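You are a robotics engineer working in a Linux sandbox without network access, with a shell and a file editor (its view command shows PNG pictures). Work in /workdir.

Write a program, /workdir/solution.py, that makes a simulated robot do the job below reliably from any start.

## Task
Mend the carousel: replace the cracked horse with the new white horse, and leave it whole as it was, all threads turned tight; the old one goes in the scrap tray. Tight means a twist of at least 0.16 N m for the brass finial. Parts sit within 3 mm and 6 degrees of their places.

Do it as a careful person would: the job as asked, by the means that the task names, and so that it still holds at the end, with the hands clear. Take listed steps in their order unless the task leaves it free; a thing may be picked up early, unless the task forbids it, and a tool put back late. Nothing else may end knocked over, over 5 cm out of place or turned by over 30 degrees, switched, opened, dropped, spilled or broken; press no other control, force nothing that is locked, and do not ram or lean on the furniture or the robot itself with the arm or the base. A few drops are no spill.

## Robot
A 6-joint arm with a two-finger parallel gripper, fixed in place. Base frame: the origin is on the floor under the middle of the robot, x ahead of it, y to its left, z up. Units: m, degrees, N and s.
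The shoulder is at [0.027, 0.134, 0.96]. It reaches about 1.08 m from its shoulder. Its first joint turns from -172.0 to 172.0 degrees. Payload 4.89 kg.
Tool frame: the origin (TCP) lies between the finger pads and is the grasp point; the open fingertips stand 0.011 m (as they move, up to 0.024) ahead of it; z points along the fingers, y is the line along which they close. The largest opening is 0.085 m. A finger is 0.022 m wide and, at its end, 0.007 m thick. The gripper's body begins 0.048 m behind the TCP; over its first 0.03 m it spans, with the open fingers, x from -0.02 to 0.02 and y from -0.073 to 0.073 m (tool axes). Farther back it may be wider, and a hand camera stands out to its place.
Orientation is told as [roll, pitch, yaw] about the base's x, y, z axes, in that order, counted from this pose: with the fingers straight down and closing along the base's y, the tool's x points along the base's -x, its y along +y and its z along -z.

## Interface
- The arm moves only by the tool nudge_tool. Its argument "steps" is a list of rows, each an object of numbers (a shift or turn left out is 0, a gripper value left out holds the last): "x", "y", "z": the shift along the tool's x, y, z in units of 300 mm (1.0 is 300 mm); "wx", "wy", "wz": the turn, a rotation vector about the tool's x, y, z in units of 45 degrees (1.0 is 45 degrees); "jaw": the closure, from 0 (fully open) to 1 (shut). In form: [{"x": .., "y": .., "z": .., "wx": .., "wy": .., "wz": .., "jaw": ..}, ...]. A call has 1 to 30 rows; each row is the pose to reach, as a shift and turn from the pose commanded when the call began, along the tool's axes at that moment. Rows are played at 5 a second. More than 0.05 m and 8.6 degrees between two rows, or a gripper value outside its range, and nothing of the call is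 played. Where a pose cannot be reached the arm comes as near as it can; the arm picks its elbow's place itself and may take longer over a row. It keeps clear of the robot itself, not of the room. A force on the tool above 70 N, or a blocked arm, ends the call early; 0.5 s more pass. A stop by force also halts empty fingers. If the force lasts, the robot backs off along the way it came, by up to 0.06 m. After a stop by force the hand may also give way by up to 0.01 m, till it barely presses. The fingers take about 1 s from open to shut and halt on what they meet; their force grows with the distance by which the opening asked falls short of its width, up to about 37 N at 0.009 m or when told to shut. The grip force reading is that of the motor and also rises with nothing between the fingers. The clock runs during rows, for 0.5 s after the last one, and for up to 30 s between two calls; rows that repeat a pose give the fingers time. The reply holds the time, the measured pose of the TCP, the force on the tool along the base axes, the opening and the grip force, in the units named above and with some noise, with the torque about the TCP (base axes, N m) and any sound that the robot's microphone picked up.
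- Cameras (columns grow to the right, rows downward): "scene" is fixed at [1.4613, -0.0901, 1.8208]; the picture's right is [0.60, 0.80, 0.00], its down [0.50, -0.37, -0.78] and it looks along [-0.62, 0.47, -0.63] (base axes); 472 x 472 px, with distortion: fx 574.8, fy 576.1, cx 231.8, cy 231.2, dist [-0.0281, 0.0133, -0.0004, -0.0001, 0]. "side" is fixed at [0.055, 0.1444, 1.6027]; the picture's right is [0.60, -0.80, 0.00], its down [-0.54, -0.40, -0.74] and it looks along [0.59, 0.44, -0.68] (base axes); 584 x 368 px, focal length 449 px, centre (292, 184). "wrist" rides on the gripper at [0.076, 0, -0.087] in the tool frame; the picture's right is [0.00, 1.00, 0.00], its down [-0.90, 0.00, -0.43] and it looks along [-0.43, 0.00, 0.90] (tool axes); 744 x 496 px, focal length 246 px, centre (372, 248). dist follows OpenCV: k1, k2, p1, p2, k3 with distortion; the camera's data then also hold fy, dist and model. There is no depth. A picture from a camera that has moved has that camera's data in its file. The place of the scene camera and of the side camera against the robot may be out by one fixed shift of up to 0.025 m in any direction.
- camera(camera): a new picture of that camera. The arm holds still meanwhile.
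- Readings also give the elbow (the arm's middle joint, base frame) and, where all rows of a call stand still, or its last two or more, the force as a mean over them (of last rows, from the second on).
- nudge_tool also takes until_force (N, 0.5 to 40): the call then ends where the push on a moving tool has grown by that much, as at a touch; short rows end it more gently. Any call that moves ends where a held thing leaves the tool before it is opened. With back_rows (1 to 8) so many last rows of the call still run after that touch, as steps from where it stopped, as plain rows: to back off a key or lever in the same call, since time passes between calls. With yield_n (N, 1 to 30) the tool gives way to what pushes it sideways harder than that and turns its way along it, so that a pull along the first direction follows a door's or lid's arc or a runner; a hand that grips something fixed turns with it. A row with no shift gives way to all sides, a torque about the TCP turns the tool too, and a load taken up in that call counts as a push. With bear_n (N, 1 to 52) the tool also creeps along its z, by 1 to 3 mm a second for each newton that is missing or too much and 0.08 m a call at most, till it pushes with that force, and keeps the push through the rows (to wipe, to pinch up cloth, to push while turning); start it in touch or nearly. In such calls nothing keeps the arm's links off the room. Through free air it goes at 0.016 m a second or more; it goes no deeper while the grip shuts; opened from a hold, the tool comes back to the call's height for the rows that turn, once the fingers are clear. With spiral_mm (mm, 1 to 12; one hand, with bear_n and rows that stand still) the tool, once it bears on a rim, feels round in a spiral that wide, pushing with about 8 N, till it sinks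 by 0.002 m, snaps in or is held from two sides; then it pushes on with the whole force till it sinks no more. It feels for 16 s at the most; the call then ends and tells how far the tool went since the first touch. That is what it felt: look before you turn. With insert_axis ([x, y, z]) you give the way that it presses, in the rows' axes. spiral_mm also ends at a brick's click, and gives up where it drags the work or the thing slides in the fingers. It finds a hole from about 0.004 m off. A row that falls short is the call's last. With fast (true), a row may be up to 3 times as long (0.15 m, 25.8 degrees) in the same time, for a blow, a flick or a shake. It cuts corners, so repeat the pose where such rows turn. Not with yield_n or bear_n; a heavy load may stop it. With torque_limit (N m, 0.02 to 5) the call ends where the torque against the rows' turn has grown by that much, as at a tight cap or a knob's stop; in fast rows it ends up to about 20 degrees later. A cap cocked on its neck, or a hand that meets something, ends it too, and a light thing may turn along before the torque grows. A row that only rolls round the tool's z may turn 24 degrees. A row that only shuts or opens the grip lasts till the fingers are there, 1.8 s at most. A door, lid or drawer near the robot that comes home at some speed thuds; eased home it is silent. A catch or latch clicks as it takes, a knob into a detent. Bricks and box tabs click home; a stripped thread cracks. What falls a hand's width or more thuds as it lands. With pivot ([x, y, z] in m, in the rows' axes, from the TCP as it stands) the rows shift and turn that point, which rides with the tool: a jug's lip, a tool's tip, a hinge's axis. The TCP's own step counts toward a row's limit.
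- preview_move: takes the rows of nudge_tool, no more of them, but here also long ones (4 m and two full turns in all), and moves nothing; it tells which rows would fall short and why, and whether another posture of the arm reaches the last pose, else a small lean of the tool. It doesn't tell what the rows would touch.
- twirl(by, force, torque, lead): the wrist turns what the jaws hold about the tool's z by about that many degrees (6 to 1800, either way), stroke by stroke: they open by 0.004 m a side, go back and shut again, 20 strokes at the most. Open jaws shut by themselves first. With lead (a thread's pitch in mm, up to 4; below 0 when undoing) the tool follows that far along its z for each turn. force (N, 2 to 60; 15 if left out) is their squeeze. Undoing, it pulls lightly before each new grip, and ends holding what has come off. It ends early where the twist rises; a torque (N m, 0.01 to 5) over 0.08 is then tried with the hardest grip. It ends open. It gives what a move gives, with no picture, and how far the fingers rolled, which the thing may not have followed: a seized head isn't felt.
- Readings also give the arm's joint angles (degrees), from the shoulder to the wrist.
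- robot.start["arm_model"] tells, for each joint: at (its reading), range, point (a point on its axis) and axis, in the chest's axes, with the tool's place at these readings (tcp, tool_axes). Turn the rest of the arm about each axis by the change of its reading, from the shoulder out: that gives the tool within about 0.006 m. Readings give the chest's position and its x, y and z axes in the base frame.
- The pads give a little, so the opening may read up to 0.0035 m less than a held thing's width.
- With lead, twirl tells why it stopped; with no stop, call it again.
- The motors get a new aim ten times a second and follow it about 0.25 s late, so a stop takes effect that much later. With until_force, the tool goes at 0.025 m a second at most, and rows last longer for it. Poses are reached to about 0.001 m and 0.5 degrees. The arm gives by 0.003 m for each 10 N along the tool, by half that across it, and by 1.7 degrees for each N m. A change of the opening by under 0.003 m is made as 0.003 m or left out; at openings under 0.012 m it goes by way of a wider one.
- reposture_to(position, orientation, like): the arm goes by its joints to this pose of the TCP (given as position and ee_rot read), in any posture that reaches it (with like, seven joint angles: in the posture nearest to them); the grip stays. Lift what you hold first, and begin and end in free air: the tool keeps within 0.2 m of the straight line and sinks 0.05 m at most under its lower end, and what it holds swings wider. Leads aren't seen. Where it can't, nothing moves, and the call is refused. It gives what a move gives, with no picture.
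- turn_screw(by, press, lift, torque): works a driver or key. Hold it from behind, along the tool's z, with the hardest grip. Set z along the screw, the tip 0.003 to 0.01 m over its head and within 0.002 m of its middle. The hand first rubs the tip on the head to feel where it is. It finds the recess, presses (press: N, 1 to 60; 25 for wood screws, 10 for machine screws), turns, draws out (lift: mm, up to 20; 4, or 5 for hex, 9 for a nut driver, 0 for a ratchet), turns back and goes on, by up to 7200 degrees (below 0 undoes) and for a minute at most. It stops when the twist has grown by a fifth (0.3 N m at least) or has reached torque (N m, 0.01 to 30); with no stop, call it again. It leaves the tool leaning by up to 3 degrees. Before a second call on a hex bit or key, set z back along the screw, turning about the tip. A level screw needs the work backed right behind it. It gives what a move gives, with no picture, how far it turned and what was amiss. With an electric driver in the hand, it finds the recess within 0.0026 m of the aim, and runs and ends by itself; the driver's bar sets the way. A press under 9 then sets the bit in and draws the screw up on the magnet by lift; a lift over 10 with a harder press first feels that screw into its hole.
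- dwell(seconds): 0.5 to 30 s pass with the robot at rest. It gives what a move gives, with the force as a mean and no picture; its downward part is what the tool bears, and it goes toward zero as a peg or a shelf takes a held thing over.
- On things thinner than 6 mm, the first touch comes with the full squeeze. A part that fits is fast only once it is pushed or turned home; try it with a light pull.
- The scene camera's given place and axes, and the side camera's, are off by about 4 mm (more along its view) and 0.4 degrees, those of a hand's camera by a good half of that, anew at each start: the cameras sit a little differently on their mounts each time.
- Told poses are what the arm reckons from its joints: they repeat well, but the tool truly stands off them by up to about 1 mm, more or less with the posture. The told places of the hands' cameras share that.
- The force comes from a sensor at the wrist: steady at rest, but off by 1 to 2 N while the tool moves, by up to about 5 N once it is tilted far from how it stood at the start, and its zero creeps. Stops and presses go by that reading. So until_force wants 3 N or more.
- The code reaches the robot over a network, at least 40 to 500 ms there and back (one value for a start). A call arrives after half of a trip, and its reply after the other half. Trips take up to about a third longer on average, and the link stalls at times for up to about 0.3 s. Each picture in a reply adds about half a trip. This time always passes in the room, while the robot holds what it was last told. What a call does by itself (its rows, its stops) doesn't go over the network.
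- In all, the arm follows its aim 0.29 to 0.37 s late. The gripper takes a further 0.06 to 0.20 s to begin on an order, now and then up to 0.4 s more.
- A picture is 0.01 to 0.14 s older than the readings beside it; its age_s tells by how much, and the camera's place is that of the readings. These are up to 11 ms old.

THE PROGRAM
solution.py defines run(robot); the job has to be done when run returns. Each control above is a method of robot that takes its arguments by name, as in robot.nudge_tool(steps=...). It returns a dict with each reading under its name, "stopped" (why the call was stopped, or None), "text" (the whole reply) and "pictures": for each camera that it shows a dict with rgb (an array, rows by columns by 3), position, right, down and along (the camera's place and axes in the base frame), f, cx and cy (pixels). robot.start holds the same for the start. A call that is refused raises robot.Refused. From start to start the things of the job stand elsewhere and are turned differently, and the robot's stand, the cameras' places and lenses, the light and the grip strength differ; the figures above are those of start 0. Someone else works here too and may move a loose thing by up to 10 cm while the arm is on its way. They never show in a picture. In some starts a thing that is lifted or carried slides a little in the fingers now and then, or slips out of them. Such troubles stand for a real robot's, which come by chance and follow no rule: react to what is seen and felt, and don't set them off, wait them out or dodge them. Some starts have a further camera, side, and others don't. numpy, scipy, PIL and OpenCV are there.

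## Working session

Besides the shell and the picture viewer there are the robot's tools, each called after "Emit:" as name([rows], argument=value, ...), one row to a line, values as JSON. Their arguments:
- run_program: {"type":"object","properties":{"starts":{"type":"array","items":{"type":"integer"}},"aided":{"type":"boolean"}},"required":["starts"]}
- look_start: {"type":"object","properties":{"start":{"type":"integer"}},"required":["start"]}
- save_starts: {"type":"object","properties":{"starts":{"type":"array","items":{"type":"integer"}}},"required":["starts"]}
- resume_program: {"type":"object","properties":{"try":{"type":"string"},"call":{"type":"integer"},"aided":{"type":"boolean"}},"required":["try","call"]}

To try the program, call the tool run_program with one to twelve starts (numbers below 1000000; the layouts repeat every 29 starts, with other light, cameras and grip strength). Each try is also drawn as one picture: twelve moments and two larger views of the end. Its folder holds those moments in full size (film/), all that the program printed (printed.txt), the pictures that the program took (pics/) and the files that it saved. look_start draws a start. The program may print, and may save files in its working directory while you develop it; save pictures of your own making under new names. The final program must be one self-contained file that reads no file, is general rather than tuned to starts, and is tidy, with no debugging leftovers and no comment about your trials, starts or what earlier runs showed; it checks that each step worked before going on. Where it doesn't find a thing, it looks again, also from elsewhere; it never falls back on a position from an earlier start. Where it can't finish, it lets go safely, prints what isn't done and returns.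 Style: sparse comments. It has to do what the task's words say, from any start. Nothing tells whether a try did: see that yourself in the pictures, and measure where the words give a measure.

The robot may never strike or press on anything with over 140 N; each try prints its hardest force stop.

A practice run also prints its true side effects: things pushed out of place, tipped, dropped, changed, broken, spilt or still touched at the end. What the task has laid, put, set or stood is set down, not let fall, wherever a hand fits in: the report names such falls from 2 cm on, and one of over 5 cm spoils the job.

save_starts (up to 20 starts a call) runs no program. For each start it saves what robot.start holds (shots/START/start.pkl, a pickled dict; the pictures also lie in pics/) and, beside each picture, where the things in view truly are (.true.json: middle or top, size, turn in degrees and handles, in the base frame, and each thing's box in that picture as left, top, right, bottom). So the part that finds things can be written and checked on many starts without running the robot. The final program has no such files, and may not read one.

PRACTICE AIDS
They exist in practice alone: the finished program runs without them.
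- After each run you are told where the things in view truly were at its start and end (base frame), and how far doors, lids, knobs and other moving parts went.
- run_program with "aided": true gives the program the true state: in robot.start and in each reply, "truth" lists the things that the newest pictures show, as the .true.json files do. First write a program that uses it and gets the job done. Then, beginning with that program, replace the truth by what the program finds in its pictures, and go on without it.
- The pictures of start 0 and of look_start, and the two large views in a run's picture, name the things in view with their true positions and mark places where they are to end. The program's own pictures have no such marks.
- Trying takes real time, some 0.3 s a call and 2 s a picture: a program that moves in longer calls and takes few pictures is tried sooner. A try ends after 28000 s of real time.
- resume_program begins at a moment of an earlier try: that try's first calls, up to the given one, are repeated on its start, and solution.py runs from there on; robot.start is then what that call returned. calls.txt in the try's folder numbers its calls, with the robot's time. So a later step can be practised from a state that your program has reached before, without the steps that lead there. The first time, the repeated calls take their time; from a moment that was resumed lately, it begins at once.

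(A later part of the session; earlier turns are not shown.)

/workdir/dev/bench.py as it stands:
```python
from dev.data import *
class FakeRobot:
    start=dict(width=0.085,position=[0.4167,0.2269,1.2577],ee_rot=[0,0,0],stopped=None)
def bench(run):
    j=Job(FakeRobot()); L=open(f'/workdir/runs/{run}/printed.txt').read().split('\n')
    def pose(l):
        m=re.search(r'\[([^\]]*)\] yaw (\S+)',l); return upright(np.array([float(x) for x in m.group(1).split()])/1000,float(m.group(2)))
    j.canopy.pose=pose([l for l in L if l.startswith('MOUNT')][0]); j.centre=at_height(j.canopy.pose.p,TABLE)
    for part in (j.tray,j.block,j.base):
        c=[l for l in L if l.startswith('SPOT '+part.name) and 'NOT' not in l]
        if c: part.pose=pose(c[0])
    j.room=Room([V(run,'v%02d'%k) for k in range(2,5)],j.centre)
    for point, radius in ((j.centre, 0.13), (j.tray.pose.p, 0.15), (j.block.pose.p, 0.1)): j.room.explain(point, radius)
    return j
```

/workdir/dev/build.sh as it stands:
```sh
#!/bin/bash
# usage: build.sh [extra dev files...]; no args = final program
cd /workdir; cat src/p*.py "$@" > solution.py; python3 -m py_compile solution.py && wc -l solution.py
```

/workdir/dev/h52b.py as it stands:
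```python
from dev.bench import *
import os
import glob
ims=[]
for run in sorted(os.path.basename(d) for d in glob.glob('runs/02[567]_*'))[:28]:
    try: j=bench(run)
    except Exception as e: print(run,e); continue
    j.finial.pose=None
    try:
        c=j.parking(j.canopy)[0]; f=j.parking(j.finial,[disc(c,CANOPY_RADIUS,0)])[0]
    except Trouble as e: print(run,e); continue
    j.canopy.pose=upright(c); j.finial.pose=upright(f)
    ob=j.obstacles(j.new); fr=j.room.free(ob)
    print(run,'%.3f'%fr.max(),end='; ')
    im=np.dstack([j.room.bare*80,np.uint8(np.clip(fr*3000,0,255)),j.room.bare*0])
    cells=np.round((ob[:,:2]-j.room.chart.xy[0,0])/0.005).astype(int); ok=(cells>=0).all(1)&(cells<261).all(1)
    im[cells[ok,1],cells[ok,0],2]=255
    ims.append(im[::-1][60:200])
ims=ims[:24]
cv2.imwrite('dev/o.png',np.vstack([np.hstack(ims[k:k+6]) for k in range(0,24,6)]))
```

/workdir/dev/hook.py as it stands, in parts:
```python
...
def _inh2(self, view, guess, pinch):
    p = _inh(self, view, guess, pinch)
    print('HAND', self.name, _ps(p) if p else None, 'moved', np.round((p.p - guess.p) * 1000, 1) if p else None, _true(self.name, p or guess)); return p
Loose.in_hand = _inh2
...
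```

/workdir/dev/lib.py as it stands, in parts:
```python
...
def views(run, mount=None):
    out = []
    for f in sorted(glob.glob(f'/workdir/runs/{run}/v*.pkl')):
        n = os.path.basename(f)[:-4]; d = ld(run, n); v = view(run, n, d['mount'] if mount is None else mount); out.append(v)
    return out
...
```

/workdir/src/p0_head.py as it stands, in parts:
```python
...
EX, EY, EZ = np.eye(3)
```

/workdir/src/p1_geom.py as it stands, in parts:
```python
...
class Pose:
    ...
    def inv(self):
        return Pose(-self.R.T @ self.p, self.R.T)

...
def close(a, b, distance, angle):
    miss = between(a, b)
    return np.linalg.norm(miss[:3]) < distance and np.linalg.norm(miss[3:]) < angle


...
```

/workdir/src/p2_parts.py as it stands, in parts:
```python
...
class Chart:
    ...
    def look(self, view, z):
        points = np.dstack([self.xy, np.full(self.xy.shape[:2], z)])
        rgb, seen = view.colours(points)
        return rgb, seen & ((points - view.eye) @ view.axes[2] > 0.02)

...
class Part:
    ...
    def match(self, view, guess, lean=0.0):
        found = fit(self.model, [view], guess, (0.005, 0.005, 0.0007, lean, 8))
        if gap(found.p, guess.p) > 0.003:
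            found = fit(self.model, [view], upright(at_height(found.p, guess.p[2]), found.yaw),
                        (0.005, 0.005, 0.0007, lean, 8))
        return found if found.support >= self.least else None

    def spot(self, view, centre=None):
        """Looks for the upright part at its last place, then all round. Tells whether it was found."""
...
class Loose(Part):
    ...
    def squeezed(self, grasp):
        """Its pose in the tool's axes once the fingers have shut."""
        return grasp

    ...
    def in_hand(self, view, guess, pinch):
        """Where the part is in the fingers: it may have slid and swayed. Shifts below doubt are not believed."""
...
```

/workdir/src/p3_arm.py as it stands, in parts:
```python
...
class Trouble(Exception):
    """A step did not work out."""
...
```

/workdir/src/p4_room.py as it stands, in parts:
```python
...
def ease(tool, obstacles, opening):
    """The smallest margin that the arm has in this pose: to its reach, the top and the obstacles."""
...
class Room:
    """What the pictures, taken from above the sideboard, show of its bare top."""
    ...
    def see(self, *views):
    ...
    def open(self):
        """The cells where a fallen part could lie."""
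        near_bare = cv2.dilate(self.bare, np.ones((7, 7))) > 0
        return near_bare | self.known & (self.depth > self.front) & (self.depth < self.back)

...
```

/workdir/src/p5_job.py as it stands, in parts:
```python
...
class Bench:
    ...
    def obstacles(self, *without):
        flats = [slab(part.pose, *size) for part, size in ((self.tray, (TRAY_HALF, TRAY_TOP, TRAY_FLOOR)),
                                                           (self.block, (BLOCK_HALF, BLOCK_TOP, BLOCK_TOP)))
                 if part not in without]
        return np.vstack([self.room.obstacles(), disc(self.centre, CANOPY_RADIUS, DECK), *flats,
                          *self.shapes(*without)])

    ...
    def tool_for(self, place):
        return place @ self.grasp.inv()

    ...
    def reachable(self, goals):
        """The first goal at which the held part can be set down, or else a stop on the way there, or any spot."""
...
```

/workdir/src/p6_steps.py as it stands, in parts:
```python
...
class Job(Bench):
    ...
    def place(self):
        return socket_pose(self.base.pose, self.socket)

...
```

View /workdir/dev/o.png

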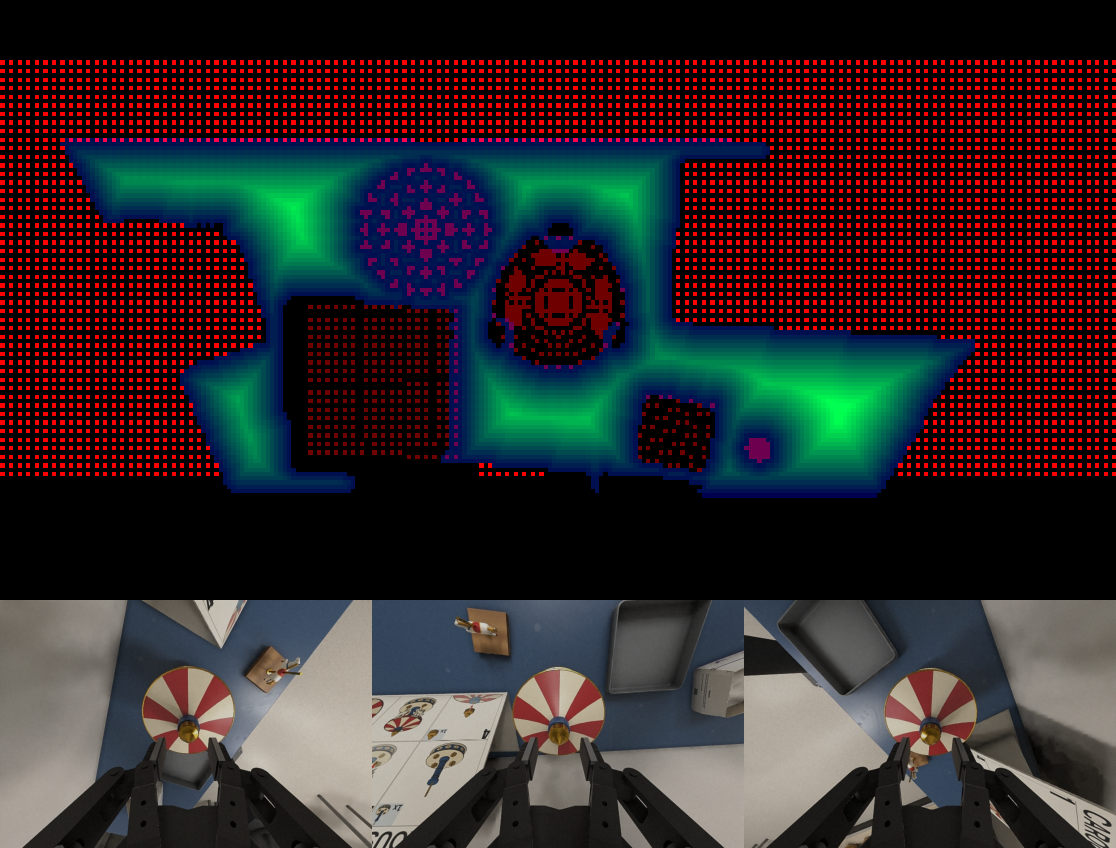

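```bash
cd /workdir && python3 - <<'EOF'
from dev.ed import sub
sub(6,'''        self.room = Room(views[1:], self.centre)
''','''        self.room = Room(views[1:], self.centre)
        self.room.see(first, views[0])
''')
EOF
sed -i "s/^    for point, radius in/    j.room.see(V(run,'v00'),V(run,'v01'))\n    for point, radius in/" dev/bench.py
sed -i 's/im\[cells\[ok,1\],cells\[ok,0\],2\]=255/im[cells[ok,1],cells[ok,0],2]=np.where(ob[ok,2]>1.05,255,110)/' dev/h52b.py; sed -i "s/    print(run,'%.3f'%fr.max(),end='; ')/    print(run[-2:],len(j.parked(j.new,[np.eye(3)]))\/\/18,end='; ')/" dev/h52b.py; python3 -m dev.h52b
```

```text
30 3; 32 3; 34 3; 36 3; 38 3; 40 3; 42 3; 44 3; 46 3; 48 3; 31 3; 33 3; 35 3; 37 3; 39 3; 41 3; 43 3; 45 3; 48 3; 49 3; 50 3; 51 3; 52 3; 53 3; 54 3; 55 3; 56 3; 57 3; 
```

View /workdir/dev/o.png

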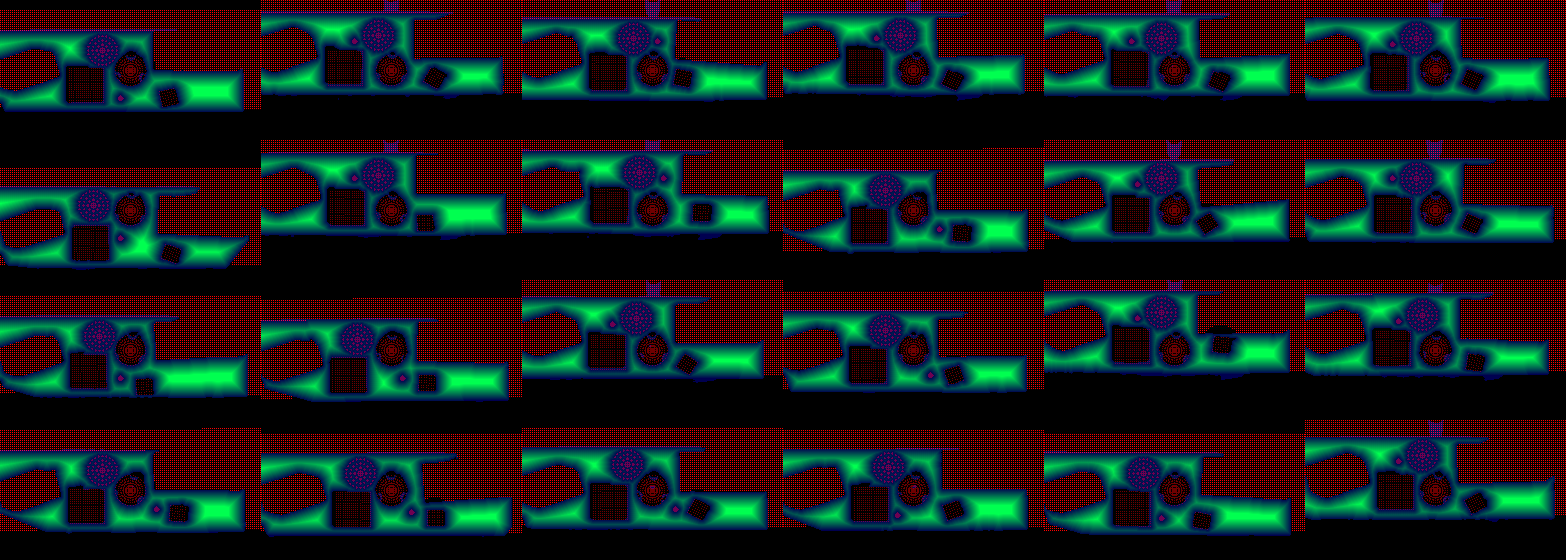

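```bash
cd /workdir && grep -h "HAND canopy" runs/02[3567]_*/printed.txt | awk '{n++} /sup -1/{m++} END{print n,m}'; grep "HAND canopy" runs/02[3567]_*/printed.txt | grep "sup -1" | cut -c1-170 | head -5; python3 - <<'EOF'
from dev.ed import sub
sub(2,'''        """Where the part is in the fingers: it may have slid and swayed. Shifts below doubt are not believed."""''','''        """Where the part is seen in the fingers: it may have slid and swayed. Shifts below doubt are ignored."""''')
sub(2,'''        if best.support < self.trust or close(best, guess, self.doubt, 6):
            return guess
''','''        if best.support < self.trust:
            return None
        if close(best, guess, self.doubt, 6):
            return guess
''')
sub(5,'''            self.held.pose = self.held.in_hand(view, self.arm.tool @ self.grasp, self.arm.tool(0.02 * EZ))
''','''            expected = self.arm.tool @ self.grasp
            seen = self.held.in_hand(view, expected, self.arm.tool(0.02 * EZ))
            self.held.pose, self.astray = seen or expected, not seen
''')
sub(5,'''        self.tried = []
''','''        self.tried, self.astray = [], False
''')
sub(5,'''        self.held, self.grasp, self.span = part, part.squeezed(arm.tool.inv() @ part.pose), span or part.width
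''','''        self.held, self.span, self.astray = part, span or part.width, False
        self.grasp = part.squeezed(arm.tool.inv() @ part.pose)
''')
sub(5,'''            holder.spot(self.look())
        raise Trouble(f'the {part.name} does not go in')''','''            holder.spot(self.look())
            if self.astray:
                raise Trouble(f'the {part.name} has shifted in the fingers')
        raise Trouble(f'the {part.name} does not go in')''')
sub(6,'''        goal = self.reachable(goals)
        if goal.lean > 1:''','''        goal = self.reachable([] if self.astray else goals)
        if goal.lean > 1:''')
sub(6,'''        return ease(self.tool_for(self.place()), self.obstacles('column', 'rod'), 0.02) > 0.003 \\
            and self.grasp.inv().R[1, 2] > 0.1''','''        return ease(self.tool_for(self.place()), self.obstacles('column', 'rod'), 0.02) > 0.003 \\
            and self.grasp.inv().R[1, 2] > 0.1 and not self.astray''')
EOF
sed -i "s/print('HAND', self.name, _ps(p) if p else None, 'moved'/print('HAND', self.name, _ps(p) if p else 'UNSEEN ' + _ps(guess), 'moved'/" dev/hook.py; grep -n "HAND" dev/*.py dev/*.sh | cut -c1-120 | head; dev/build.sh dev/hook.py
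```

```text
108 
dev/h52.py:8:m=[l for l in L if l.startswith('HAND cracked')][0]; print(m)
dev/hook.py:49:    print('HAND', self.name, _ps(p) if p else 'UNSEEN ' + _ps(guess), 'moved', np.round((p.p - guess.p) *
dev/inhand.py:12:            m=re.match(r'HAND (.*?) \[(.*?)\] yaw (\S+) lean (\S+) sup (\S+) moved \[(.*?)\]\s+TRUE (\[
dev/t13.py:10:        if on and l.startswith('HAND finial'):
dev/t14.py:5:    ns=[L[i-1].split()[1] for i,l in enumerate(L) if l.startswith('HAND finial') and 'screw_on' in L[i-1]][
2007 solution.py
```

Emit:
run_program(starts=[58,87,67,80,64,78,81,82,71,74], aided=true)

```text
start 58: the program ran to its end; ended at 496 s after 245 calls; force stops 0; side effects: none; picture: runs/028_start58/film.png
truly, at the start (base frame, m): carousel base middle [0.573, 0.685, 0.899], turned -23.0 degrees; white horse middle [0.722, 0.509, 0.855], turned -32.0 degrees; white horse middle [0.619, 0.666, 0.891], turned 67.0 degrees; white horse middle [0.526, 0.704, 0.891], turned -113.0 degrees; striped canopy middle [0.573, 0.685, 0.961], turned -23.0 degrees; brass finial middle [0.573, 0.685, 1.004], turned -23.0 degrees; cracked horse middle [0.554, 0.639, 0.891], turned -23.0 degrees; scrap tray top [0.355, 0.565, 0.804], turned 0.0 degrees
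truly, at the end (base frame, m): carousel base middle [0.573, 0.685, 0.899], turned -23.0 degrees; white horse middle [0.554, 0.639, 0.891], turned -25.0 degrees; white horse middle [0.619, 0.666, 0.891], turned 67.0 degrees; striped canopy middle [0.572, 0.685, 0.961], turned -23.0 degrees; brass finial middle [0.573, 0.685, 1.004], turned 26.0 degrees; cracked horse middle [0.353, 0.558, 0.811], turned -22.0 degrees; scrap tray top [0.355, 0.564, 0.804], turned 0.0 degrees; scrap tray middle [0.355, 0.564, 0.817], turned 0.0 degrees; wooden block middle [0.722, 0.509, 0.808], turned -32.0 degrees
truly, parts that move: top wrapping sideboard drawer slides from 0 (shut) to 308 (open) mm: 0 at the start, 0 to 0 on the way, 0 at the end; middle wrapping sideboard drawer slides from 0 (shut) to 308 (open) mm: 0 at the start, 0 to 0 on the way, 0 at the end
                                                                                                                                                                                                                                                                                                                                                                                                                                                                                                                                                                                                                                                                                                                                                                                                                                                                                                                                                                                                                                                                                                                                                                                                                                                                                                                                                                                                                                                                                                                                                                                          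                                                                                                                                                                                                                                                                                                                                                                                                                                                                                                                                                                                                                                                                                                                                                                                                                                                                                                                                                                                                        .

start 87: the program ran to its end; ended at 475 s after 245 calls; force stops 0; side effects: none; picture: runs/028_start87/film.png
truly, at the start (base frame, m): carousel base middle [0.573, 0.685, 0.899], turned -23.0 degrees; white horse middle [0.722, 0.509, 0.855], turned -32.0 degrees; white horse middle [0.619, 0.666, 0.891], turned 67.0 degrees; white horse middle [0.591, 0.732, 0.891], turned 157.0 degrees; white horse middle [0.526, 0.704, 0.891], turned -113.0 degrees; striped canopy middle [0.573, 0.685, 0.961], turned -23.0 degrees; brass finial middle [0.573, 0.685, 1.004], turned -23.0 degrees; cracked horse middle [0.554, 0.639, 0.891], turned -23.0 degrees; scrap tray top [0.355, 0.565, 0.804], turned 0.0 degrees; tissue box middle [0.098, 0.629, 0.836], turned 18.0 degrees
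truly, at the end (base frame, m): carousel base middle [0.572, 0.685, 0.899], turned -23.0 degrees; white horse middle [0.553, 0.639, 0.891], turned -23.0 degrees; white horse middle [0.619, 0.666, 0.891], turned 67.0 degrees; white horse middle [0.591, 0.732, 0.891], turned 157.0 degrees; white horse middle [0.526, 0.704, 0.891], turned -113.0 degrees; striped canopy middle [0.572, 0.686, 0.961], turned -23.0 degrees; brass finial middle [0.572, 0.685, 1.004], turned 6.0 degrees; cracked horse middle [0.351, 0.559, 0.811], turned -23.0 degrees; scrap tray top [0.355, 0.564, 0.804], turned 0.0 degrees; scrap tray middle [0.355, 0.564, 0.817], turned 0.0 degrees; wooden block middle [0.722, 0.51, 0.808], turned -32.0 degrees
truly, parts that move: top wrapping sideboard drawer slides from 0 (shut) to 308 (open) mm: 0 at the start, 0 to 0 on the way, 0 at the end; middle wrapping sideboard drawer slides from 0 (shut) to 308 (open) mm: 0 at the start, 0 to 0 on the way, 0 at the end
                                                                                                                                                                                                                                                                                                                                                                                                                                                                                                                                                                                                                                                                                                                                                                                                                                                                                                                                                                                                                                                                                                                                                                                                                                                                                                                                                                                                                                                           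                                                                                                                                                                                                                                                                                                                                                                                                                                                                                                                                                                                                                                                                                                                                                                                                                                                                                                                                                                                                                                                                                                                                       .

start 67: the program ran to its end; ended at 408 s after 174 calls; force stops 0; side effects: none; picture: runs/028_start67/film.png
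truly, at the start (base frame, m): carousel base middle [0.522, 0.709, 0.899], turned 23.0 degrees; white horse middle [0.74, 0.655, 0.855], turned -22.0 degrees; white horse middle [0.568, 0.73, 0.891], turned 113.0 degrees; white horse middle [0.502, 0.755, 0.891], turned -157.0 degrees; white horse middle [0.476, 0.689, 0.891], turned -67.0 degrees; striped canopy middle [0.522, 0.709, 0.961], turned 23.0 degrees; brass finial middle [0.522, 0.709, 1.004], turned 23.0 degrees; cracked horse middle [0.542, 0.664, 0.891], turned 23.0 degrees; scrap tray top [0.305, 0.715, 0.804], turned 0.0 degrees
truly, at the end (base frame, m): carousel base middle [0.522, 0.709, 0.899], turned 23.0 degrees; white horse middle [0.543, 0.663, 0.891], turned 22.0 degrees; white horse middle [0.568, 0.73, 0.891], turned 113.0 degrees; white horse middle [0.502, 0.755, 0.891], turned -157.0 degrees; white horse middle [0.477, 0.689, 0.891], turned -67.0 degrees; striped canopy middle [0.494, 0.896, 0.827], turned 33.0 degrees; brass finial middle [0.307, 0.855, 0.815], turned 84.0 degrees; cracked horse middle [0.311, 0.719, 0.811], turned 125.0 degrees; scrap tray top [0.305, 0.715, 0.804], turned 0.0 degrees; scrap tray middle [0.305, 0.715, 0.817], turned 0.0 degrees
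truly, parts that move: top wrapping sideboard drawer slides from 0 (shut) to 308 (open) mm: 0 at the start, 0 to 0 on the way, 0 at the end
                                                                                                                                                                                                                                                                                                                                                                                                                                                                                                                                                                                                                                                                                                                                                                                                                                                                                                                                                                                                                                                                                                                                                                                                                                                                                                                                                                                                                                                                                                                                                                                                                                                                                                                                                                                                                                                                                                                                                                                                                                                                                                                                                                                                                                                                                                                                                   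                                                                                                                                                                                                                                               .

start 80: the program ran to its end; ended at 627 s after 297 calls; force stops 0; side effects: none; picture: runs/028_start80/film.png
truly, at the start (base frame, m): carousel base middle [0.614, 0.634, 0.899], turned -37.0 degrees; white horse middle [0.81, 0.533, 0.855], turned 18.0 degrees; white horse middle [0.654, 0.604, 0.891], turned 53.0 degrees; white horse middle [0.643, 0.674, 0.891], turned 143.0 degrees; white horse middle [0.574, 0.663, 0.891], turned -127.0 degrees; striped canopy middle [0.614, 0.634, 0.961], turned -37.0 degrees; brass finial middle [0.614, 0.634, 1.004], turned -37.0 degrees; cracked horse middle [0.584, 0.593, 0.891], turned -37.0 degrees; scrap tray top [0.405, 0.565, 0.804], turned 0.0 degrees; scrap tray middle [0.405, 0.565, 0.817], turned 0.0 degrees
truly, at the end (base frame, m): carousel base middle [0.614, 0.634, 0.899], turned -37.0 degrees; white horse middle [0.584, 0.593, 0.891], turned -37.0 degrees; white horse middle [0.654, 0.604, 0.891], turned 53.0 degrees; white horse middle [0.643, 0.674, 0.891], turned 143.0 degrees; striped canopy middle [0.613, 0.634, 0.961], turned -37.0 degrees; brass finial middle [0.614, 0.634, 1.004], turned 1.0 degrees; cracked horse middle [0.399, 0.556, 0.811], turned -38.0 degrees; scrap tray top [0.404, 0.564, 0.804], turned 0.0 degrees; scrap tray middle [0.404, 0.564, 0.817], turned 0.0 degrees
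truly, parts that move: top wrapping sideboard drawer slides from 0 (shut) to 308 (open) mm: 0 at the start, 0 to 0 on the way, 0 at the end; middle wrapping sideboard drawer slides from 0 (shut) to 308 (open) mm: 0 at the start, 0 to 0 on the way, 0 at the end
                                                                                                                                                                                                                                                                                                                                                                                                                                                                                                                                                                                                                                                                                                                                                                                                                                                                                                                                                                                                                                                                                                                                                                                                                                                                                                                                                                                                                                                                                                                                                                                                                                                                                                                                                                                                                                                                                                                                                                                                                                                                                                                                                                                                                          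                                                                                                                                                                                                                                                                                                                                                                        .

start 64: the program ran to its end; ended at 456 s after 237 calls; force stops 0; side effects: none; picture: runs/028_start64/film.png
truly, at the start (base frame, m): carousel base middle [0.56, 0.669, 0.899], turned 21.0 degrees; white horse middle [0.628, 0.486, 0.855], turned 3.0 degrees; white horse middle [0.607, 0.688, 0.891], turned 111.0 degrees; white horse middle [0.541, 0.715, 0.891], turned -159.0 degrees; white horse middle [0.514, 0.65, 0.891], turned -69.0 degrees; striped canopy middle [0.56, 0.669, 0.961], turned 21.0 degrees; brass finial middle [0.56, 0.669, 1.004], turned 21.0 degrees; cracked horse middle [0.579, 0.622, 0.891], turned 21.0 degrees; scrap tray top [0.355, 0.565, 0.804], turned 0.0 degrees; scrap tray middle [0.355, 0.565, 0.817], turned 0.0 degrees; wooden block middle [0.627, 0.486, 0.808], turned 3.0 degrees
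truly, at the end (base frame, m): carousel base middle [0.56, 0.669, 0.899], turned 21.0 degrees; white horse middle [0.579, 0.622, 0.891], turned 20.0 degrees; white horse middle [0.607, 0.688, 0.891], turned 111.0 degrees; white horse middle [0.541, 0.715, 0.891], turned -159.0 degrees; white horse middle [0.514, 0.65, 0.891], turned -69.0 degrees; striped canopy middle [0.56, 0.669, 0.961], turned 21.0 degrees; brass finial middle [0.56, 0.669, 1.004], turned 59.0 degrees; cracked horse middle [0.35, 0.558, 0.811], turned -37.0 degrees; scrap tray top [0.355, 0.565, 0.804], turned 0.0 degrees; scrap tray middle [0.355, 0.565, 0.817], turned 0.0 degrees; wooden block middle [0.627, 0.486, 0.808], turned 3.0 degrees
truly, parts that move: top wrapping sideboard drawer slides from 0 (shut) to 308 (open) mm: 0 at the start, 0 to 0 on the way, 0 at the end; middle wrapping sideboard drawer slides from 0 (shut) to 308 (open) mm: 0 at the start, 0 to 0 on the way, 0 at the end
                                                                                                                                                                                                                                                                                                                                                                                                                                                                                                                                                                                                                                                                                                                                                                                                                                                                                                                                                                                                                                                                                                                                                                                                                                                                                                                                                                                                                                                                  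                                                                                                                                                                                                                                                                                                                                                                                                                                                                                                                                                                                                                                                                                                                                                                                                                                                                                                                                                                                                                                                                                                                                .

start 78: the program ran to its end; ended at 693 s after 320 calls; force stops 0; side effects: none; picture: runs/028_start78/film.png
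truly, at the start (base frame, m): carousel base middle [0.395, 0.759, 0.899], turned 7.0 degrees; white horse middle [0.612, 0.623, 0.855], turned 0.0 degrees; white horse middle [0.445, 0.766, 0.891], turned 97.0 degrees; white horse middle [0.388, 0.808, 0.891], turned -173.0 degrees; white horse middle [0.346, 0.752, 0.891], turned -83.0 degrees; striped canopy middle [0.395, 0.759, 0.961], turned 7.0 degrees; brass finial middle [0.395, 0.759, 1.004], turned 7.0 degrees; cracked horse middle [0.402, 0.709, 0.891], turned 7.0 degrees; scrap tray top [0.205, 0.665, 0.804], turned 0.0 degrees
truly, at the end (base frame, m): carousel base middle [0.395, 0.759, 0.899], turned 7.0 degrees; white horse middle [0.403, 0.709, 0.891], turned 7.0 degrees; white horse middle [0.445, 0.766, 0.891], turned 97.0 degrees; white horse middle [0.388, 0.808, 0.891], turned -173.0 degrees; white horse middle [0.346, 0.751, 0.891], turned -83.0 degrees; striped canopy middle [0.396, 0.758, 0.961], turned 7.0 degrees; brass finial middle [0.395, 0.759, 1.004], turned -21.0 degrees; cracked horse middle [0.198, 0.663, 0.811], turned -91.0 degrees; scrap tray top [0.205, 0.665, 0.804], turned 0.0 degrees; scrap tray middle [0.205, 0.665, 0.817], turned 0.0 degrees; wooden block middle [0.611, 0.623, 0.808], turned 0.0 degrees
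truly, parts that move: top wrapping sideboard drawer slides from 0 (shut) to 308 (open) mm: 0 at the start, 0 to 0 on the way, 0 at the end; middle wrapping sideboard drawer slides from 0 (shut) to 308 (open) mm: 0 at the start, 0 to 0 on the way, 0 at the end
                                                                                                                                                                                                                                                                                                                                                                                                                                                                                                                                                                                                                                                                                                                                                                                                                                                                                                                                                                                                                                                                                                                                                                                                                                                                                                                                                                                                                                                                                                                                                                                                                                                                                                                                                                                                                                                                                                                                                                                                                                                                                                                                                                                                                          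                                                                                                                                                                                                                                                                                                                                                                        .

start 81: the program ran to its end; ended at 446 s after 249 calls; force stops 0; side effects: none; picture: runs/028_start81/film.png
truly, at the start (base frame, m): carousel base middle [0.561, 0.657, 0.899], turned -5.0 degrees; white horse middle [0.697, 0.507, 0.855], turned -10.0 degrees; white horse middle [0.611, 0.654, 0.891], turned 85.0 degrees; striped canopy middle [0.561, 0.657, 0.961], turned -5.0 degrees; brass finial middle [0.561, 0.657, 1.004], turned -5.0 degrees; cracked horse middle [0.557, 0.607, 0.891], turned -5.0 degrees; scrap tray top [0.355, 0.565, 0.804], turned 0.0 degrees
truly, at the end (base frame, m): carousel base middle [0.561, 0.658, 0.899], turned -6.0 degrees; white horse middle [0.557, 0.608, 0.891], turned -6.0 degrees; white horse middle [0.611, 0.654, 0.891], turned 84.0 degrees; striped canopy middle [0.561, 0.659, 0.961], turned -5.0 degrees; brass finial middle [0.561, 0.658, 1.004], turned 23.0 degrees; cracked horse middle [0.353, 0.558, 0.811], turned -25.0 degrees; scrap tray top [0.355, 0.564, 0.804], turned 0.0 degrees; scrap tray middle [0.355, 0.564, 0.817], turned 0.0 degrees; wooden block middle [0.696, 0.507, 0.808], turned -10.0 degrees
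truly, parts that move: top wrapping sideboard drawer slides from 0 (shut) to 308 (open) mm: 0 at the start, 0 to 0 on the way, 0 at the end; middle wrapping sideboard drawer slides from 0 (shut) to 308 (open) mm: 0 at the start, 0 to 0 on the way, 0 at the end
                                                                                                                                                                                                                                                                                                                                                                                                                                                                                                                                                                                                                                                                                                                                                                                                                                                                                                                                                                                                                                                                                                                                                                                                                                                                                                                                                                                                                                                                                                                                                                                                                                                                                                                                                                                                                                                                                                                                                                                                                                                                                                                                                                                                                          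                                                                                                                                                                                                                                                                                                                                                                        .

start 82: the program ran to its end; ended at 517 s after 240 calls; force stops 0; side effects: none; picture: runs/028_start82/film.png
truly, at the start (base frame, m): carousel base middle [0.6, 0.625, 0.899], turned 6.0 degrees; white horse middle [0.797, 0.559, 0.855], turned 28.0 degrees; white horse middle [0.649, 0.631, 0.891], turned 96.0 degrees; white horse middle [0.593, 0.675, 0.891], turned -174.0 degrees; white horse middle [0.55, 0.619, 0.891], turned -84.0 degrees; striped canopy middle [0.6, 0.625, 0.961], turned 6.0 degrees; brass finial middle [0.6, 0.625, 1.004], turned 6.0 degrees; cracked horse middle [0.606, 0.575, 0.891], turned 6.0 degrees; scrap tray top [0.405, 0.615, 0.804], turned 0.0 degrees
truly, at the end (base frame, m): carousel base middle [0.6, 0.625, 0.899], turned 6.0 degrees; white horse middle [0.606, 0.576, 0.891], turned 6.0 degrees; white horse middle [0.649, 0.631, 0.891], turned 96.0 degrees; white horse middle [0.593, 0.675, 0.891], turned -174.0 degrees; white horse middle [0.55, 0.619, 0.891], turned -84.0 degrees; striped canopy middle [0.6, 0.625, 0.961], turned 6.0 degrees; brass finial middle [0.6, 0.625, 1.004], turned 81.0 degrees; cracked horse middle [0.412, 0.62, 0.811], turned 106.0 degrees; scrap tray top [0.405, 0.615, 0.804], turned 0.0 degrees; scrap tray middle [0.405, 0.615, 0.817], turned 0.0 degrees
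truly, parts that move: top wrapping sideboard drawer slides from 0 (shut) to 308 (open) mm: 0 at the start, 0 to 0 on the way, 0 at the end
                                                                                                                                                                                                                                                                                                                                                                                                                                                                                                                                                                                                                                                                                                                                                                                                                                                                                                                                                                                                                                                                                                                                                                                                                                                                                                                                                                                                                                                                                                                                                                                                                                                                                                                                                                                                                                                                                                                                                                                                                                                                                                                                                                                                                                                                                                                                                   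                                                                                                                                                                                                                                               .

start 71: the program ran to its end; ended at 474 s after 270 calls; force stops 0; side effects: none; picture: runs/028_start71/film.png
truly, at the start (base frame, m): carousel base middle [0.448, 0.727, 0.899], turned -7.0 degrees; white horse middle [0.651, 0.511, 0.855], turned -18.0 degrees; white horse middle [0.498, 0.721, 0.891], turned 83.0 degrees; white horse middle [0.454, 0.777, 0.891], turned 173.0 degrees; white horse middle [0.399, 0.732, 0.891], turned -97.0 degrees; striped canopy middle [0.448, 0.727, 0.961], turned -7.0 degrees; brass finial middle [0.448, 0.727, 1.004], turned -7.0 degrees; cracked horse middle [0.443, 0.677, 0.891], turned -7.0 degrees; scrap tray top [0.255, 0.565, 0.804], turned 0.0 degrees
truly, at the end (base frame, m): carousel base middle [0.448, 0.727, 0.899], turned -7.0 degrees; white horse middle [0.443, 0.677, 0.891], turned -8.0 degrees; white horse middle [0.498, 0.721, 0.891], turned 83.0 degrees; white horse middle [0.454, 0.776, 0.891], turned 173.0 degrees; white horse middle [0.399, 0.732, 0.891], turned -97.0 degrees; striped canopy middle [0.448, 0.727, 0.961], turned -7.0 degrees; brass finial middle [0.448, 0.727, 1.004], turned 31.0 degrees; cracked horse middle [0.251, 0.558, 0.811], turned -26.0 degrees; scrap tray top [0.255, 0.565, 0.804], turned 0.0 degrees; scrap tray middle [0.255, 0.565, 0.817], turned 0.0 degrees
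truly, parts that move: top wrapping sideboard drawer slides from 0 (shut) to 308 (open) mm: 0 at the start, 0 to 0 on the way, 0 at the end; middle wrapping sideboard drawer slides from 0 (shut) to 308 (open) mm: 0 at the start, 0 to 0 on the way, 0 at the end
                                                                                                                                                                                                                                                                                                                                                                                                                                                                                                                                                                                                                                                                                                                                                                                                                                                                                                                                                                                                                                                                                                                                                                                                                                                                                                                                                                                                                                                                                                                                                                                                                                                                                                                                                                                                                                                                                                                                                                                                                                                                                                                                                                                                                          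                                                                                                                                                                                                                                                                                                                                                                        .

start 74: the program ran to its end; ended at 479 s after 238 calls; force stops 0; side effects: none; picture: runs/028_start74/film.png
truly, at the start (base frame, m): carousel base middle [0.617, 0.605, 0.899], turned 4.0 degrees; white horse middle [0.813, 0.544, 0.855], turned -10.0 degrees; white horse middle [0.667, 0.609, 0.891], turned 94.0 degrees; white horse middle [0.567, 0.601, 0.891], turned -86.0 degrees; striped canopy middle [0.617, 0.605, 0.961], turned 4.0 degrees; brass finial middle [0.617, 0.605, 1.004], turned 4.0 degrees; cracked horse middle [0.621, 0.555, 0.891], turned 4.0 degrees; scrap tray top [0.405, 0.615, 0.804], turned 0.0 degrees
truly, at the end (base frame, m): carousel base middle [0.617, 0.605, 0.899], turned 4.0 degrees; white horse middle [0.622, 0.555, 0.891], turned 3.0 degrees; white horse middle [0.667, 0.609, 0.891], turned 94.0 degrees; striped canopy middle [0.617, 0.605, 0.961], turned 3.0 degrees; brass finial middle [0.617, 0.605, 1.004], turned 68.0 degrees; cracked horse middle [0.411, 0.622, 0.811], turned 124.0 degrees; scrap tray top [0.405, 0.615, 0.804], turned 0.0 degrees; scrap tray middle [0.405, 0.615, 0.817], turned 0.0 degrees
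truly, parts that move: top wrapping sideboard drawer slides from 0 (shut) to 308 (open) mm: 0 at the start, 0 to 0 on the way, 0 at the end
                                                                                                                                                                                                                                                                                                                                                                                                                                                                                                                                                                                                                                                                                                                                                                                                                                                                                                                                                                                                                                                                                                                                                                                                                                                                                                                                                                                                                                                                                                                                                                                                                                                                                                                                                                                                                                                                                                                                                                                                                                                                                                                                                                                                                                                                                                                                                   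                                                                                                                                                                                                                                               .
```

```bash
cd /workdir && python3 dev/st.py 028 12 | cut -c1-220
```

```text
== 028_start58
93: lay finial 508,545,800 l0 c0
120: lay canopy 388,755,800 l0 c0
151: lay cracked horse 333,511,808 l80 c67
165: see cracked horse v28 near 355,565,810: 0.79 352,558,811 l90 c68 T 353,558,811 l90
234: see finial v43 near 508,545,810: 0.80 508,545,816 l5 c-126 T 508,545,815 l0
320: The carousel is mended.
== 028_start64
86: lay finial 510,529,800 l0 c0
112: lay canopy 405,739,800 l0 c0
140: lay cracked horse 319,519,807 l80 c52
154: see cracked horse v28 near 355,566,810: 0.79 349,559,812 l90 c53 T 350,558,811 l90
222: see finial v42 near 511,530,810: 0.73 511,529,815 l3 c-100 T 511,529,815 l0
312: The carousel is mended.
== 028_start67
92: lay finial 307,854,800 l0 c0
116: lay canopy 427,884,800 l0 c0
146: lay cracked horse 354,748,807 l80 c-147
160: see cracked horse v28 near 304,715,810: 0.80 311,718,811 l90 c-145 T 311,719,811 l90
205: Could not put the canopy back: the canopy is not in the fingers.
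218: see canopy v40 near 428,885,810: 0.78 493,896,828 l0 c-127 T 494,896,827 l0
219: Could not put the canopy back: the canopy lies where the fingers cannot get at it.
232: see canopy v44 near 493,896,810: 0.83 494,896,828 l0 c-129 T 494,896,827 l0
233: Could not put the canopy back: the canopy lies where the fingers cannot get at it.
238: Not done: put the canopy back; screw the finial tight.
== 028_start71
92: lay finial 294,722,800 l0 c0
116: lay canopy 459,542,800 l0 c0
147: lay cracked horse 228,512,807 l80 c63
161: see cracked horse v28 near 255,564,810: 0.78 250,559,811 l90 c64 T 251,558,811 l90
262: see finial v47 near 293,721,810: 0.69 293,721,815 l3 c-96 T 293,721,815 l0
350: The carousel is mended.
== 028_start74
95: lay finial 447,766,800 l0 c0
119: lay canopy 567,781,800 l0 c0
149: lay cracked horse 454,648,807 l80 c-147
163: see cracked horse v28 near 405,616,810: 0.81 412,621,811 l90 c-146 T 411,622,811 l90
232: see finial v42 near 447,766,810: 0.78 447,766,815 l0 c-151 T 447,765,815 l0
312: The carousel is mended.
== 028_start78
87: lay finial 495,650,800 l0 c0
113: lay canopy 210,845,800 l0 c0
143: lay cracked horse 146,668,807 l80 c-2
157: see cracked horse v28 near 205,666,810: 0.85 198,665,811 l90 c-1 T 198,663,811 l90
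225: see finial v42 near 495,650,810: 0.76 495,650,815 l3 c-152 T 495,649,815 l0
236: Could not screw the finial tight: stopped in row 4: the held thing left the tool.
246: see finial v47 near 486,659,810: 0.77 447,686,808 l122 c145 T 447,686,809 l123
254: lay finial 251,812,817 l123 c30
268: see finial v51 near 255,815,810: 0.79 266,814,809 l123 c59 T 267,813,809 l123
273: lay finial 257,819,817 l123 c-110
288: see finial v55 near 255,815,810: 0.61 253,809,808 l127 c-112 T 253,808,809 l121
...
407: The carousel is mended.
== 028_start80
90: lay finial 534,508,800 l0 c0
114: lay canopy 459,748,800 l0 c0
135: Could not lay the cracked horse in the tray: stopped in row 5: the held thing left the tool.
154: lay cracked horse 367,518,808 l80 c51
168: see cracked horse v30 near 404,564,810: 0.78 398,557,812 l90 c51 T 399,556,811 l90
221: Could not put the canopy back: stopped in row 6: the held thing left the tool.
235: see canopy v44 near 492,724,810: 0.97 497,727,828 l0 c-89 T 497,727,827 l0
251: Could not put the canopy back: stopped in row 4: the held thing left the tool.
265: see canopy v52 near 496,727,810: 0.87 500,729,828 l0 c-168 T 500,730,827 l0
302: see finial v61 near 534,509,810: 0.76 534,507,816 l7 c-96 T 534,508,815 l0
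391: The carousel is mended.
== 028_start81
89: lay finial 496,517,800 l0 c0
118: lay canopy 390,742,800 l0 c0
149: lay cracked horse 330,512,807 l80 c64
163: see cracked horse v29 near 356,566,810: 0.78 352,558,812 l90 c65 T 353,558,811 l90
245: see finial v45 near 495,516,810: 0.77 495,516,816 l4 c-112 T 496,517,815 l0
327: The carousel is mended.
== 028_start82
95: lay finial 415,755,800 l0 c0
119: lay canopy 535,800,800 l0 c0
147: lay cracked horse 463,632,807 l80 c-164
161: see cracked horse v28 near 406,616,810: 0.78 413,619,811 l91 c-164 T 412,620,811 l90
232: see finial v42 near 415,755,810: 0.69 415,754,816 l3 c-107 T 414,755,815 l0
314: The carousel is mended.
== 028_start87
88: lay finial 507,545,800 l0 c0
112: lay canopy 417,755,800 l0 c0
140: lay cracked horse 332,511,807 l80 c67
154: see cracked horse v28 near 355,566,810: 0.71 350,559,811 l91 c67 T 351,559,811 l90
235: see finial v45 near 507,546,810: 0.63 507,546,815 l2 c-136 T 507,546,815 l0
322: The carousel is mended.
```

```bash
cd /workdir && sed -n 192,220p runs/028_start67/printed.txt | cut -c1-230; grep MOUNT runs/028_start67/printed.txt; sed -n 108,124p runs/028_start67/printed.txt | cut -c1-200
```

```text
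SPOT carousel v36 [522.3 709.3 800.1] yaw 23.1 lean 0.0 sup 0.90  TRUE [0.522, 0.709, 0.899] yaw 23.0 tilt 0 z [0.8, 0.998]
MATCH new horse [541.6 663.2 840.9] yaw 22.5 lean 0.1 sup 0.78 guess [542.  663.3 841.1] yaw 23.1 lean 0.0 sup -1.00  TRUE [0.543, 0.663, 0.891] yaw 22.0 tilt 0 z [0.841, 0.942]
  #142 308.9 close_canopy.take_canopy.search.travel.go [0.4572, 0.6083, 1.1701] [-0.1, -0.1, 76.9] F[0.04, -0.13, -0.64] T0.00 w0.0852 g0 q6 -31  
LOOK v37 #143 308.9 close_canopy.take_canopy.search [0.4572, 0.6083, 1.1701] [-0.1, -0.1, 76.9]
SPOT canopy v37 [428.  884.2 800.2] yaw 3.1 lean 0.0 sup 0.96  TRUE [0.428, 0.885, 0.827] yaw 33.0 tilt 0 z [0.8, 0.855]
SPOT tray v37 [305.2 715.2 799.8] yaw 0.0 lean 0.0 sup 0.92  TRUE [0.305, 0.715, 0.804] yaw 0.0 tilt None z None
SPOT block v37 [738.7 655.  799.9] yaw -21.8 lean 0.0 sup 1.00 
  #144 314.7 close_canopy.take_canopy.sight.travel.go [0.4218, 0.8708, 0.8993] [0.0, -14.8, 67.3] F[-0.3, 0.2, 0.3] T0.03 w0.0451 g0 q6 -8  
LOOK v38 #145 314.7 close_canopy.take_canopy.sight.look [0.4218, 0.8708, 0.8993] [0.0, -14.8, 67.3]
SPOT canopy v38 [428.1 884.8 800.2] yaw 3.2 lean 0.0 sup 0.91  TRUE [0.428, 0.885, 0.827] yaw 33.0 tilt 0 z [0.8, 0.855]
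  #146 316.9 close_canopy.take_canopy.grip.settle.go [0.4228, 0.8722, 0.8942] [0.0, -14.8, 67.3] F[-0.3, 0.2, -0.1] T0.00 w0.0451 g0 q6 -8  
  #147 319.4 close_canopy.take_canopy.grip.touch [0.4255, 0.8792, 0.8659] [0.0, -14.8, 67.3] F[-0.5, 0.5, -0.4] T0.01 w0.0451 g0 q6 -8  
  #148 321.5 close_canopy.take_canopy.grip.jaws [0.4256, 0.8792, 0.866] [0.0, -14.8, 67.3] F[-0.37, 0.53, -0.34] T0.02 w0.0000 g28 q6 -8  
Could not put the canopy back: the canopy is not in the fingers.
  #149 324.4 recover.feel [0.4256, 0.8792, 0.866] [0.0, -14.8, 67.3] F[-0.35, 0.55, -0.33] T0.02 w0.0000 g28 q6 -8  
  #150 326.1 recover.jaws [0.4256, 0.8792, 0.866] [0.0, -14.8, 67.3] F[-0.33, 0.57, -0.33] T0.01 w0.0240 g0 q6 -8  
  #151 328.1 recover.go [0.4258, 0.8792, 0.8855] [0.0, -14.8, 67.3] F[0.3, 0.5, -0.8] T0.00 w0.0240 g0 q6 -8  
  #152 332.6 close_canopy.canopy_sits.travel.go [0.4573, 0.6079, 1.1687] [0.1, -0.3, 77.1] F[-0.3, -0.15, -0.76] T0.03 w0.0240 g0 q6 -31  
LOOK v39 #153 332.6 close_canopy.canopy_sits.look [0.4573, 0.6079, 1.1687] [0.1, -0.3, 77.1]
SPOT canopy v39 [493.6 895.3 800.1] yaw 3.3 lean 0.0 sup 0.95  TRUE [0.494, 0.896, 0.827] yaw 33.0 tilt 0 z [0.8, 0.855]
  #154 337.6 close_canopy.stand.locate.close_ups.travel.go [0.3919, 0.7966, 0.9739] [0.0, -30.0, 67.5] F[-0.7, 0.5, 0.5] T-0.03 w0.0449 g0 q6 -9  
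LOOK v40 #155 337.6 close_canopy.stand.locate.close_ups.look [0.3919, 0.7966, 0.9739] [0.0, -30.0, 67.5]
  #156 342.6 close_canopy.stand.locate.close_ups.travel.go [0.4564, 0.7936, 0.9743] [0.0, -30.3, 107.4] F[-0.5, 0.1, 0.6] T-0.02 w0.0449 g0 q6 -56  
LOOK v41 #157 342.6 close_canopy.stand.locate.close_ups.look [0.4564, 0.7936, 0.9743] [0.0, -30.3, 107.4]
  #158 348.7 close_canopy.stand.locate.close_ups.travel.go [0.3441, 0.8411, 0.974] [0.3, -29.9, 27.4] F[-0.2, 2.1, 0.3] T-0.08 w0.0449 g0 q6 36  
LOOK v42 #159 348.7 close_canopy.stand.locate.close_ups.look [0.3441, 0.8411, 0.974] [0.3, -29.9, 27.4]
SIGHTINGS canopy ['v40', 'v41', 'v42'] near [428. 885. 810.] 0.78 [493. 896. 828.] lean 0 course -127 | 0.78 [493. 896. 828.] lean 0 course -127  TRUE [0.494, 0.896, 0.827] yaw 33.0 tilt 0 z [0.8, 0.855]
Could not put the canopy back: the canopy lies where the fingers cannot get at it.
  #160 366.1 recover.feel [0.3441, 0.8411, 0.9741] [0.3, -29.9, 27.4] F[-0.12, 1.98, 0.29] T-0.08 w0.0449 g0 q6 36  
MOUNT [-0.02  2.55  1.67] [-0.12  0.06  0.19] [521.9 709.5 934.1] yaw -7.4 lean 0.0 sup 0.87 facing 90.0 front 0.584 back 0.994
LOOK v19 #81 173.6 remove_canopy.take_canopy.sight.look [0.5139, 0.6971, 1.0338] [0.2, -14.9, 56.9]
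SPOT canopy v19 [522.1 709.6 934.2] yaw -7.2 lean 0.0 sup 0.93  TRUE [0.522, 0.709, 0.961] yaw 23.0 tilt 0 z [0.934, 0.989]
  #82 175.9 remove_canopy.take_canopy.grip.settle.go [0.5145, 0.6976, 1.0287] [0.2, -15.0, 56.9] F[0.0, 0.5, -0.1] T0.01 w0.0451 g0 q6 -10  
  #83 178.6 remove_canopy.take_canopy.grip.touch [0.5185, 0.7047, 1.0001] [0.2, -15.0, 56.9] F[-0.6, 0.6, 0.0] T-0.02 w0.0451 g0 q6 -10  
  #84 180.5 remove_canopy.take_canopy.grip.jaws [0.5185, 0.7047, 1.0001] [0.2, -15.0, 56.9] F[-0.4, 0.62, 0.16] T-0.03 w0.0300 g34 q6 -10  
  #85 183.4 remove_canopy.take_canopy.go [0.5185, 0.7048, 1.0718] [0.2, -14.9, 56.9] F[-0.2, 0.2, -2.6] T-0.02 w0.0300 g34 q6 -10  
LOOK v20 #86 183.4 remove_canopy.look [0.5185, 0.7048, 1.0718] [0.2, -14.9, 56.9]
HAND canopy [ 522.1  710.  1005.5] yaw -7.1 lean 0.4 sup 0.78 moved [ 0.   0.4 -0.4]  TRUE [0.522, 0.71, 1.033] yaw 23.0 tilt 0 z [1.006, 1.061]
LAY canopy [426.9 884.5 800. ] yaw 3.4 lean 0.0 sup -1.00 course 0
  #87 189.0 remove_canopy.lay.carry.go [0.4249, 0.8783, 0.8909] [-0.1, -14.5, 67.4] F[0.4, 0.6, -1.4] T0.01 w0.0300 g35 q6 -8  
LOOK v21 #88 189.0 remove_canopy.lay.look [0.4249, 0.8783, 0.8909] [-0.1, -14.5, 67.4]
HAND canopy [427.3 883.7 825.1] yaw 3.3 lean 0.3 sup 0.77 moved [-0.3  0.1  0.5]  TRUE [0.428, 0.883, 0.852] yaw 33.0 tilt 1 z [0.824, 0.881]
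  #89 191.3 remove_canopy.lay.go [0.4261, 0.8791, 0.8794] [-0.2, -14.4, 67.4] F[-0.5, 0.5, -1.7] T0.01 w0.0300 g35 q6 -8  
  #90 194.2 remove_canopy.lay.touch [0.4257, 0.879, 0.8661] [0.1, -14.7, 67.3] F[-0.4, 1.0, 0.2] T-0.01 w0.0300 g35 q6 -8 stopped in row 10: TOUCH 
  #91 195.7 remove_canopy.lay.release.jaws [0.4257, 0.879, 0.8661] [0.1, -14.7, 67.3] F[-0.34, 0.67, -0.11] T-0.02 w0.0444 g0 q6 -8  
  #92 197.3 remove_canopy.lay.release.go [0.4222, 0.872, 0.8949] [0.1, -14.7, 67.3] F[-0.4, 0.5, -0.1] T-0.01 w0.0444 g0 q6 -8  
LOOK v22 #93 197.3 remove_canopy.look [0.4222, 0.872, 0.8949] [0.1, -14.7, 67.3]
```

```bash
cd /workdir && cat dev/track.py; cat > dev/moves.py <<'EOF'
import glob,re,numpy as np,os
for d in sorted(glob.glob('runs/0[12]*_start*')):
    last={}; who=''
    try: L=open(d+'/printed.txt').read().split('\n')
    except: continue
    for l in L:
        if l.startswith('LOOK'): who=l.split()[4] if len(l.split())>4 else ''
        m=re.match(r'SPOT (\w+) v\d+ .*TRUE \[([^\]]*)\] yaw (\S+)',l)
        if l.startswith('HAND canopy') or 'the canopy' in l and 'left the tool' in l or l.startswith('INJECT canopy'): last.pop('canopy',None)
        if l.startswith('HAND finial'): last.pop('finial',None)
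        if m:
            p=np.array([float(x) for x in m.group(2).split(',')]); n=m.group(1)
            if n in last and 0.028<np.linalg.norm((p-last[n][0])[:2]) and abs(p[2]-last[n][0][2])<0.003: print(os.path.basename(d),n,last[n][0][:2],np.round((p-last[n][0])[:2]*1000),last[n][1],m.group(3),who)
            last[n]=(p,m.group(3))
EOF
python3 dev/moves.py | cut -c1-150 | tail -40
```

```text
import sys,pickle,glob,os
run,name=sys.argv[1],sys.argv[2]; last=None; lastn=None
for f in sorted(glob.glob(f'/workdir/runs/{run}/v*.pkl'),key=lambda s:int(os.path.basename(s)[1:-4])):
    d=pickle.load(open(f,'rb'))
    for t in d['truth'] or []:
        if t['name']==name:
            c=t.get('centre',t.get('top'))
            if last is None or abs(c[0]-last[0])+abs(c[1]-last[1])>0.0025: print(lastn,'->',os.path.basename(f),c,t.get('yaw'),t.get('tilt'),d['who']); last=c
            lastn=os.path.basename(f); break
019_start2 finial [0.382 0.67 ] [-46.  45.] -150.0 -148.0 screw_on.bring_finial.sight.look
020_start11 canopy [0.382 0.789] [86. 17.] 1.0 -1.0 close_canopy.take_canopy.sight.look
020_start6 finial [0.735 0.528] [35. 65.] -139.0 -142.0 screw_on.bring_finial.sight.look
021_start10 tray [0.255 0.665] [-23. -30.] 0.0 -5.0 scrap_old.look
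021_start3 canopy [0.471 0.829] [59.  3.] 39.0 40.0 close_canopy.take_canopy.sight.look
021_start5 tray [0.255 0.565] [ -7. -29.] 0.0 -10.0 scrap_old.look
025_start36 canopy [0.526 0.776] [68.  9.] 19.0 18.0 close_canopy.take_canopy.sight.look
025_start38 finial [0.307 0.855] [ 67. -17.] 85.0 97.0 screw_on.take_finial.sight.look
026_start31 canopy [0.503 0.7  ] [26. 14.] 18.0 18.0 close_canopy.take_canopy.sight.look
026_start39 finial [0.275 0.804] [ 34. -16.] 88.0 94.0 screw_on.take_finial.sight.look
026_start43 finial [0.332 0.754] [56. -1.] 73.0 74.0 screw_on.take_finial.sight.look
027_start57 carousel [0.538 0.506] [23. 21.] 2.0 23.0 fit_new.look
028_start67 canopy [0.428 0.885] [66. 11.] 33.0 33.0 close_canopy.canopy_sits.look
```

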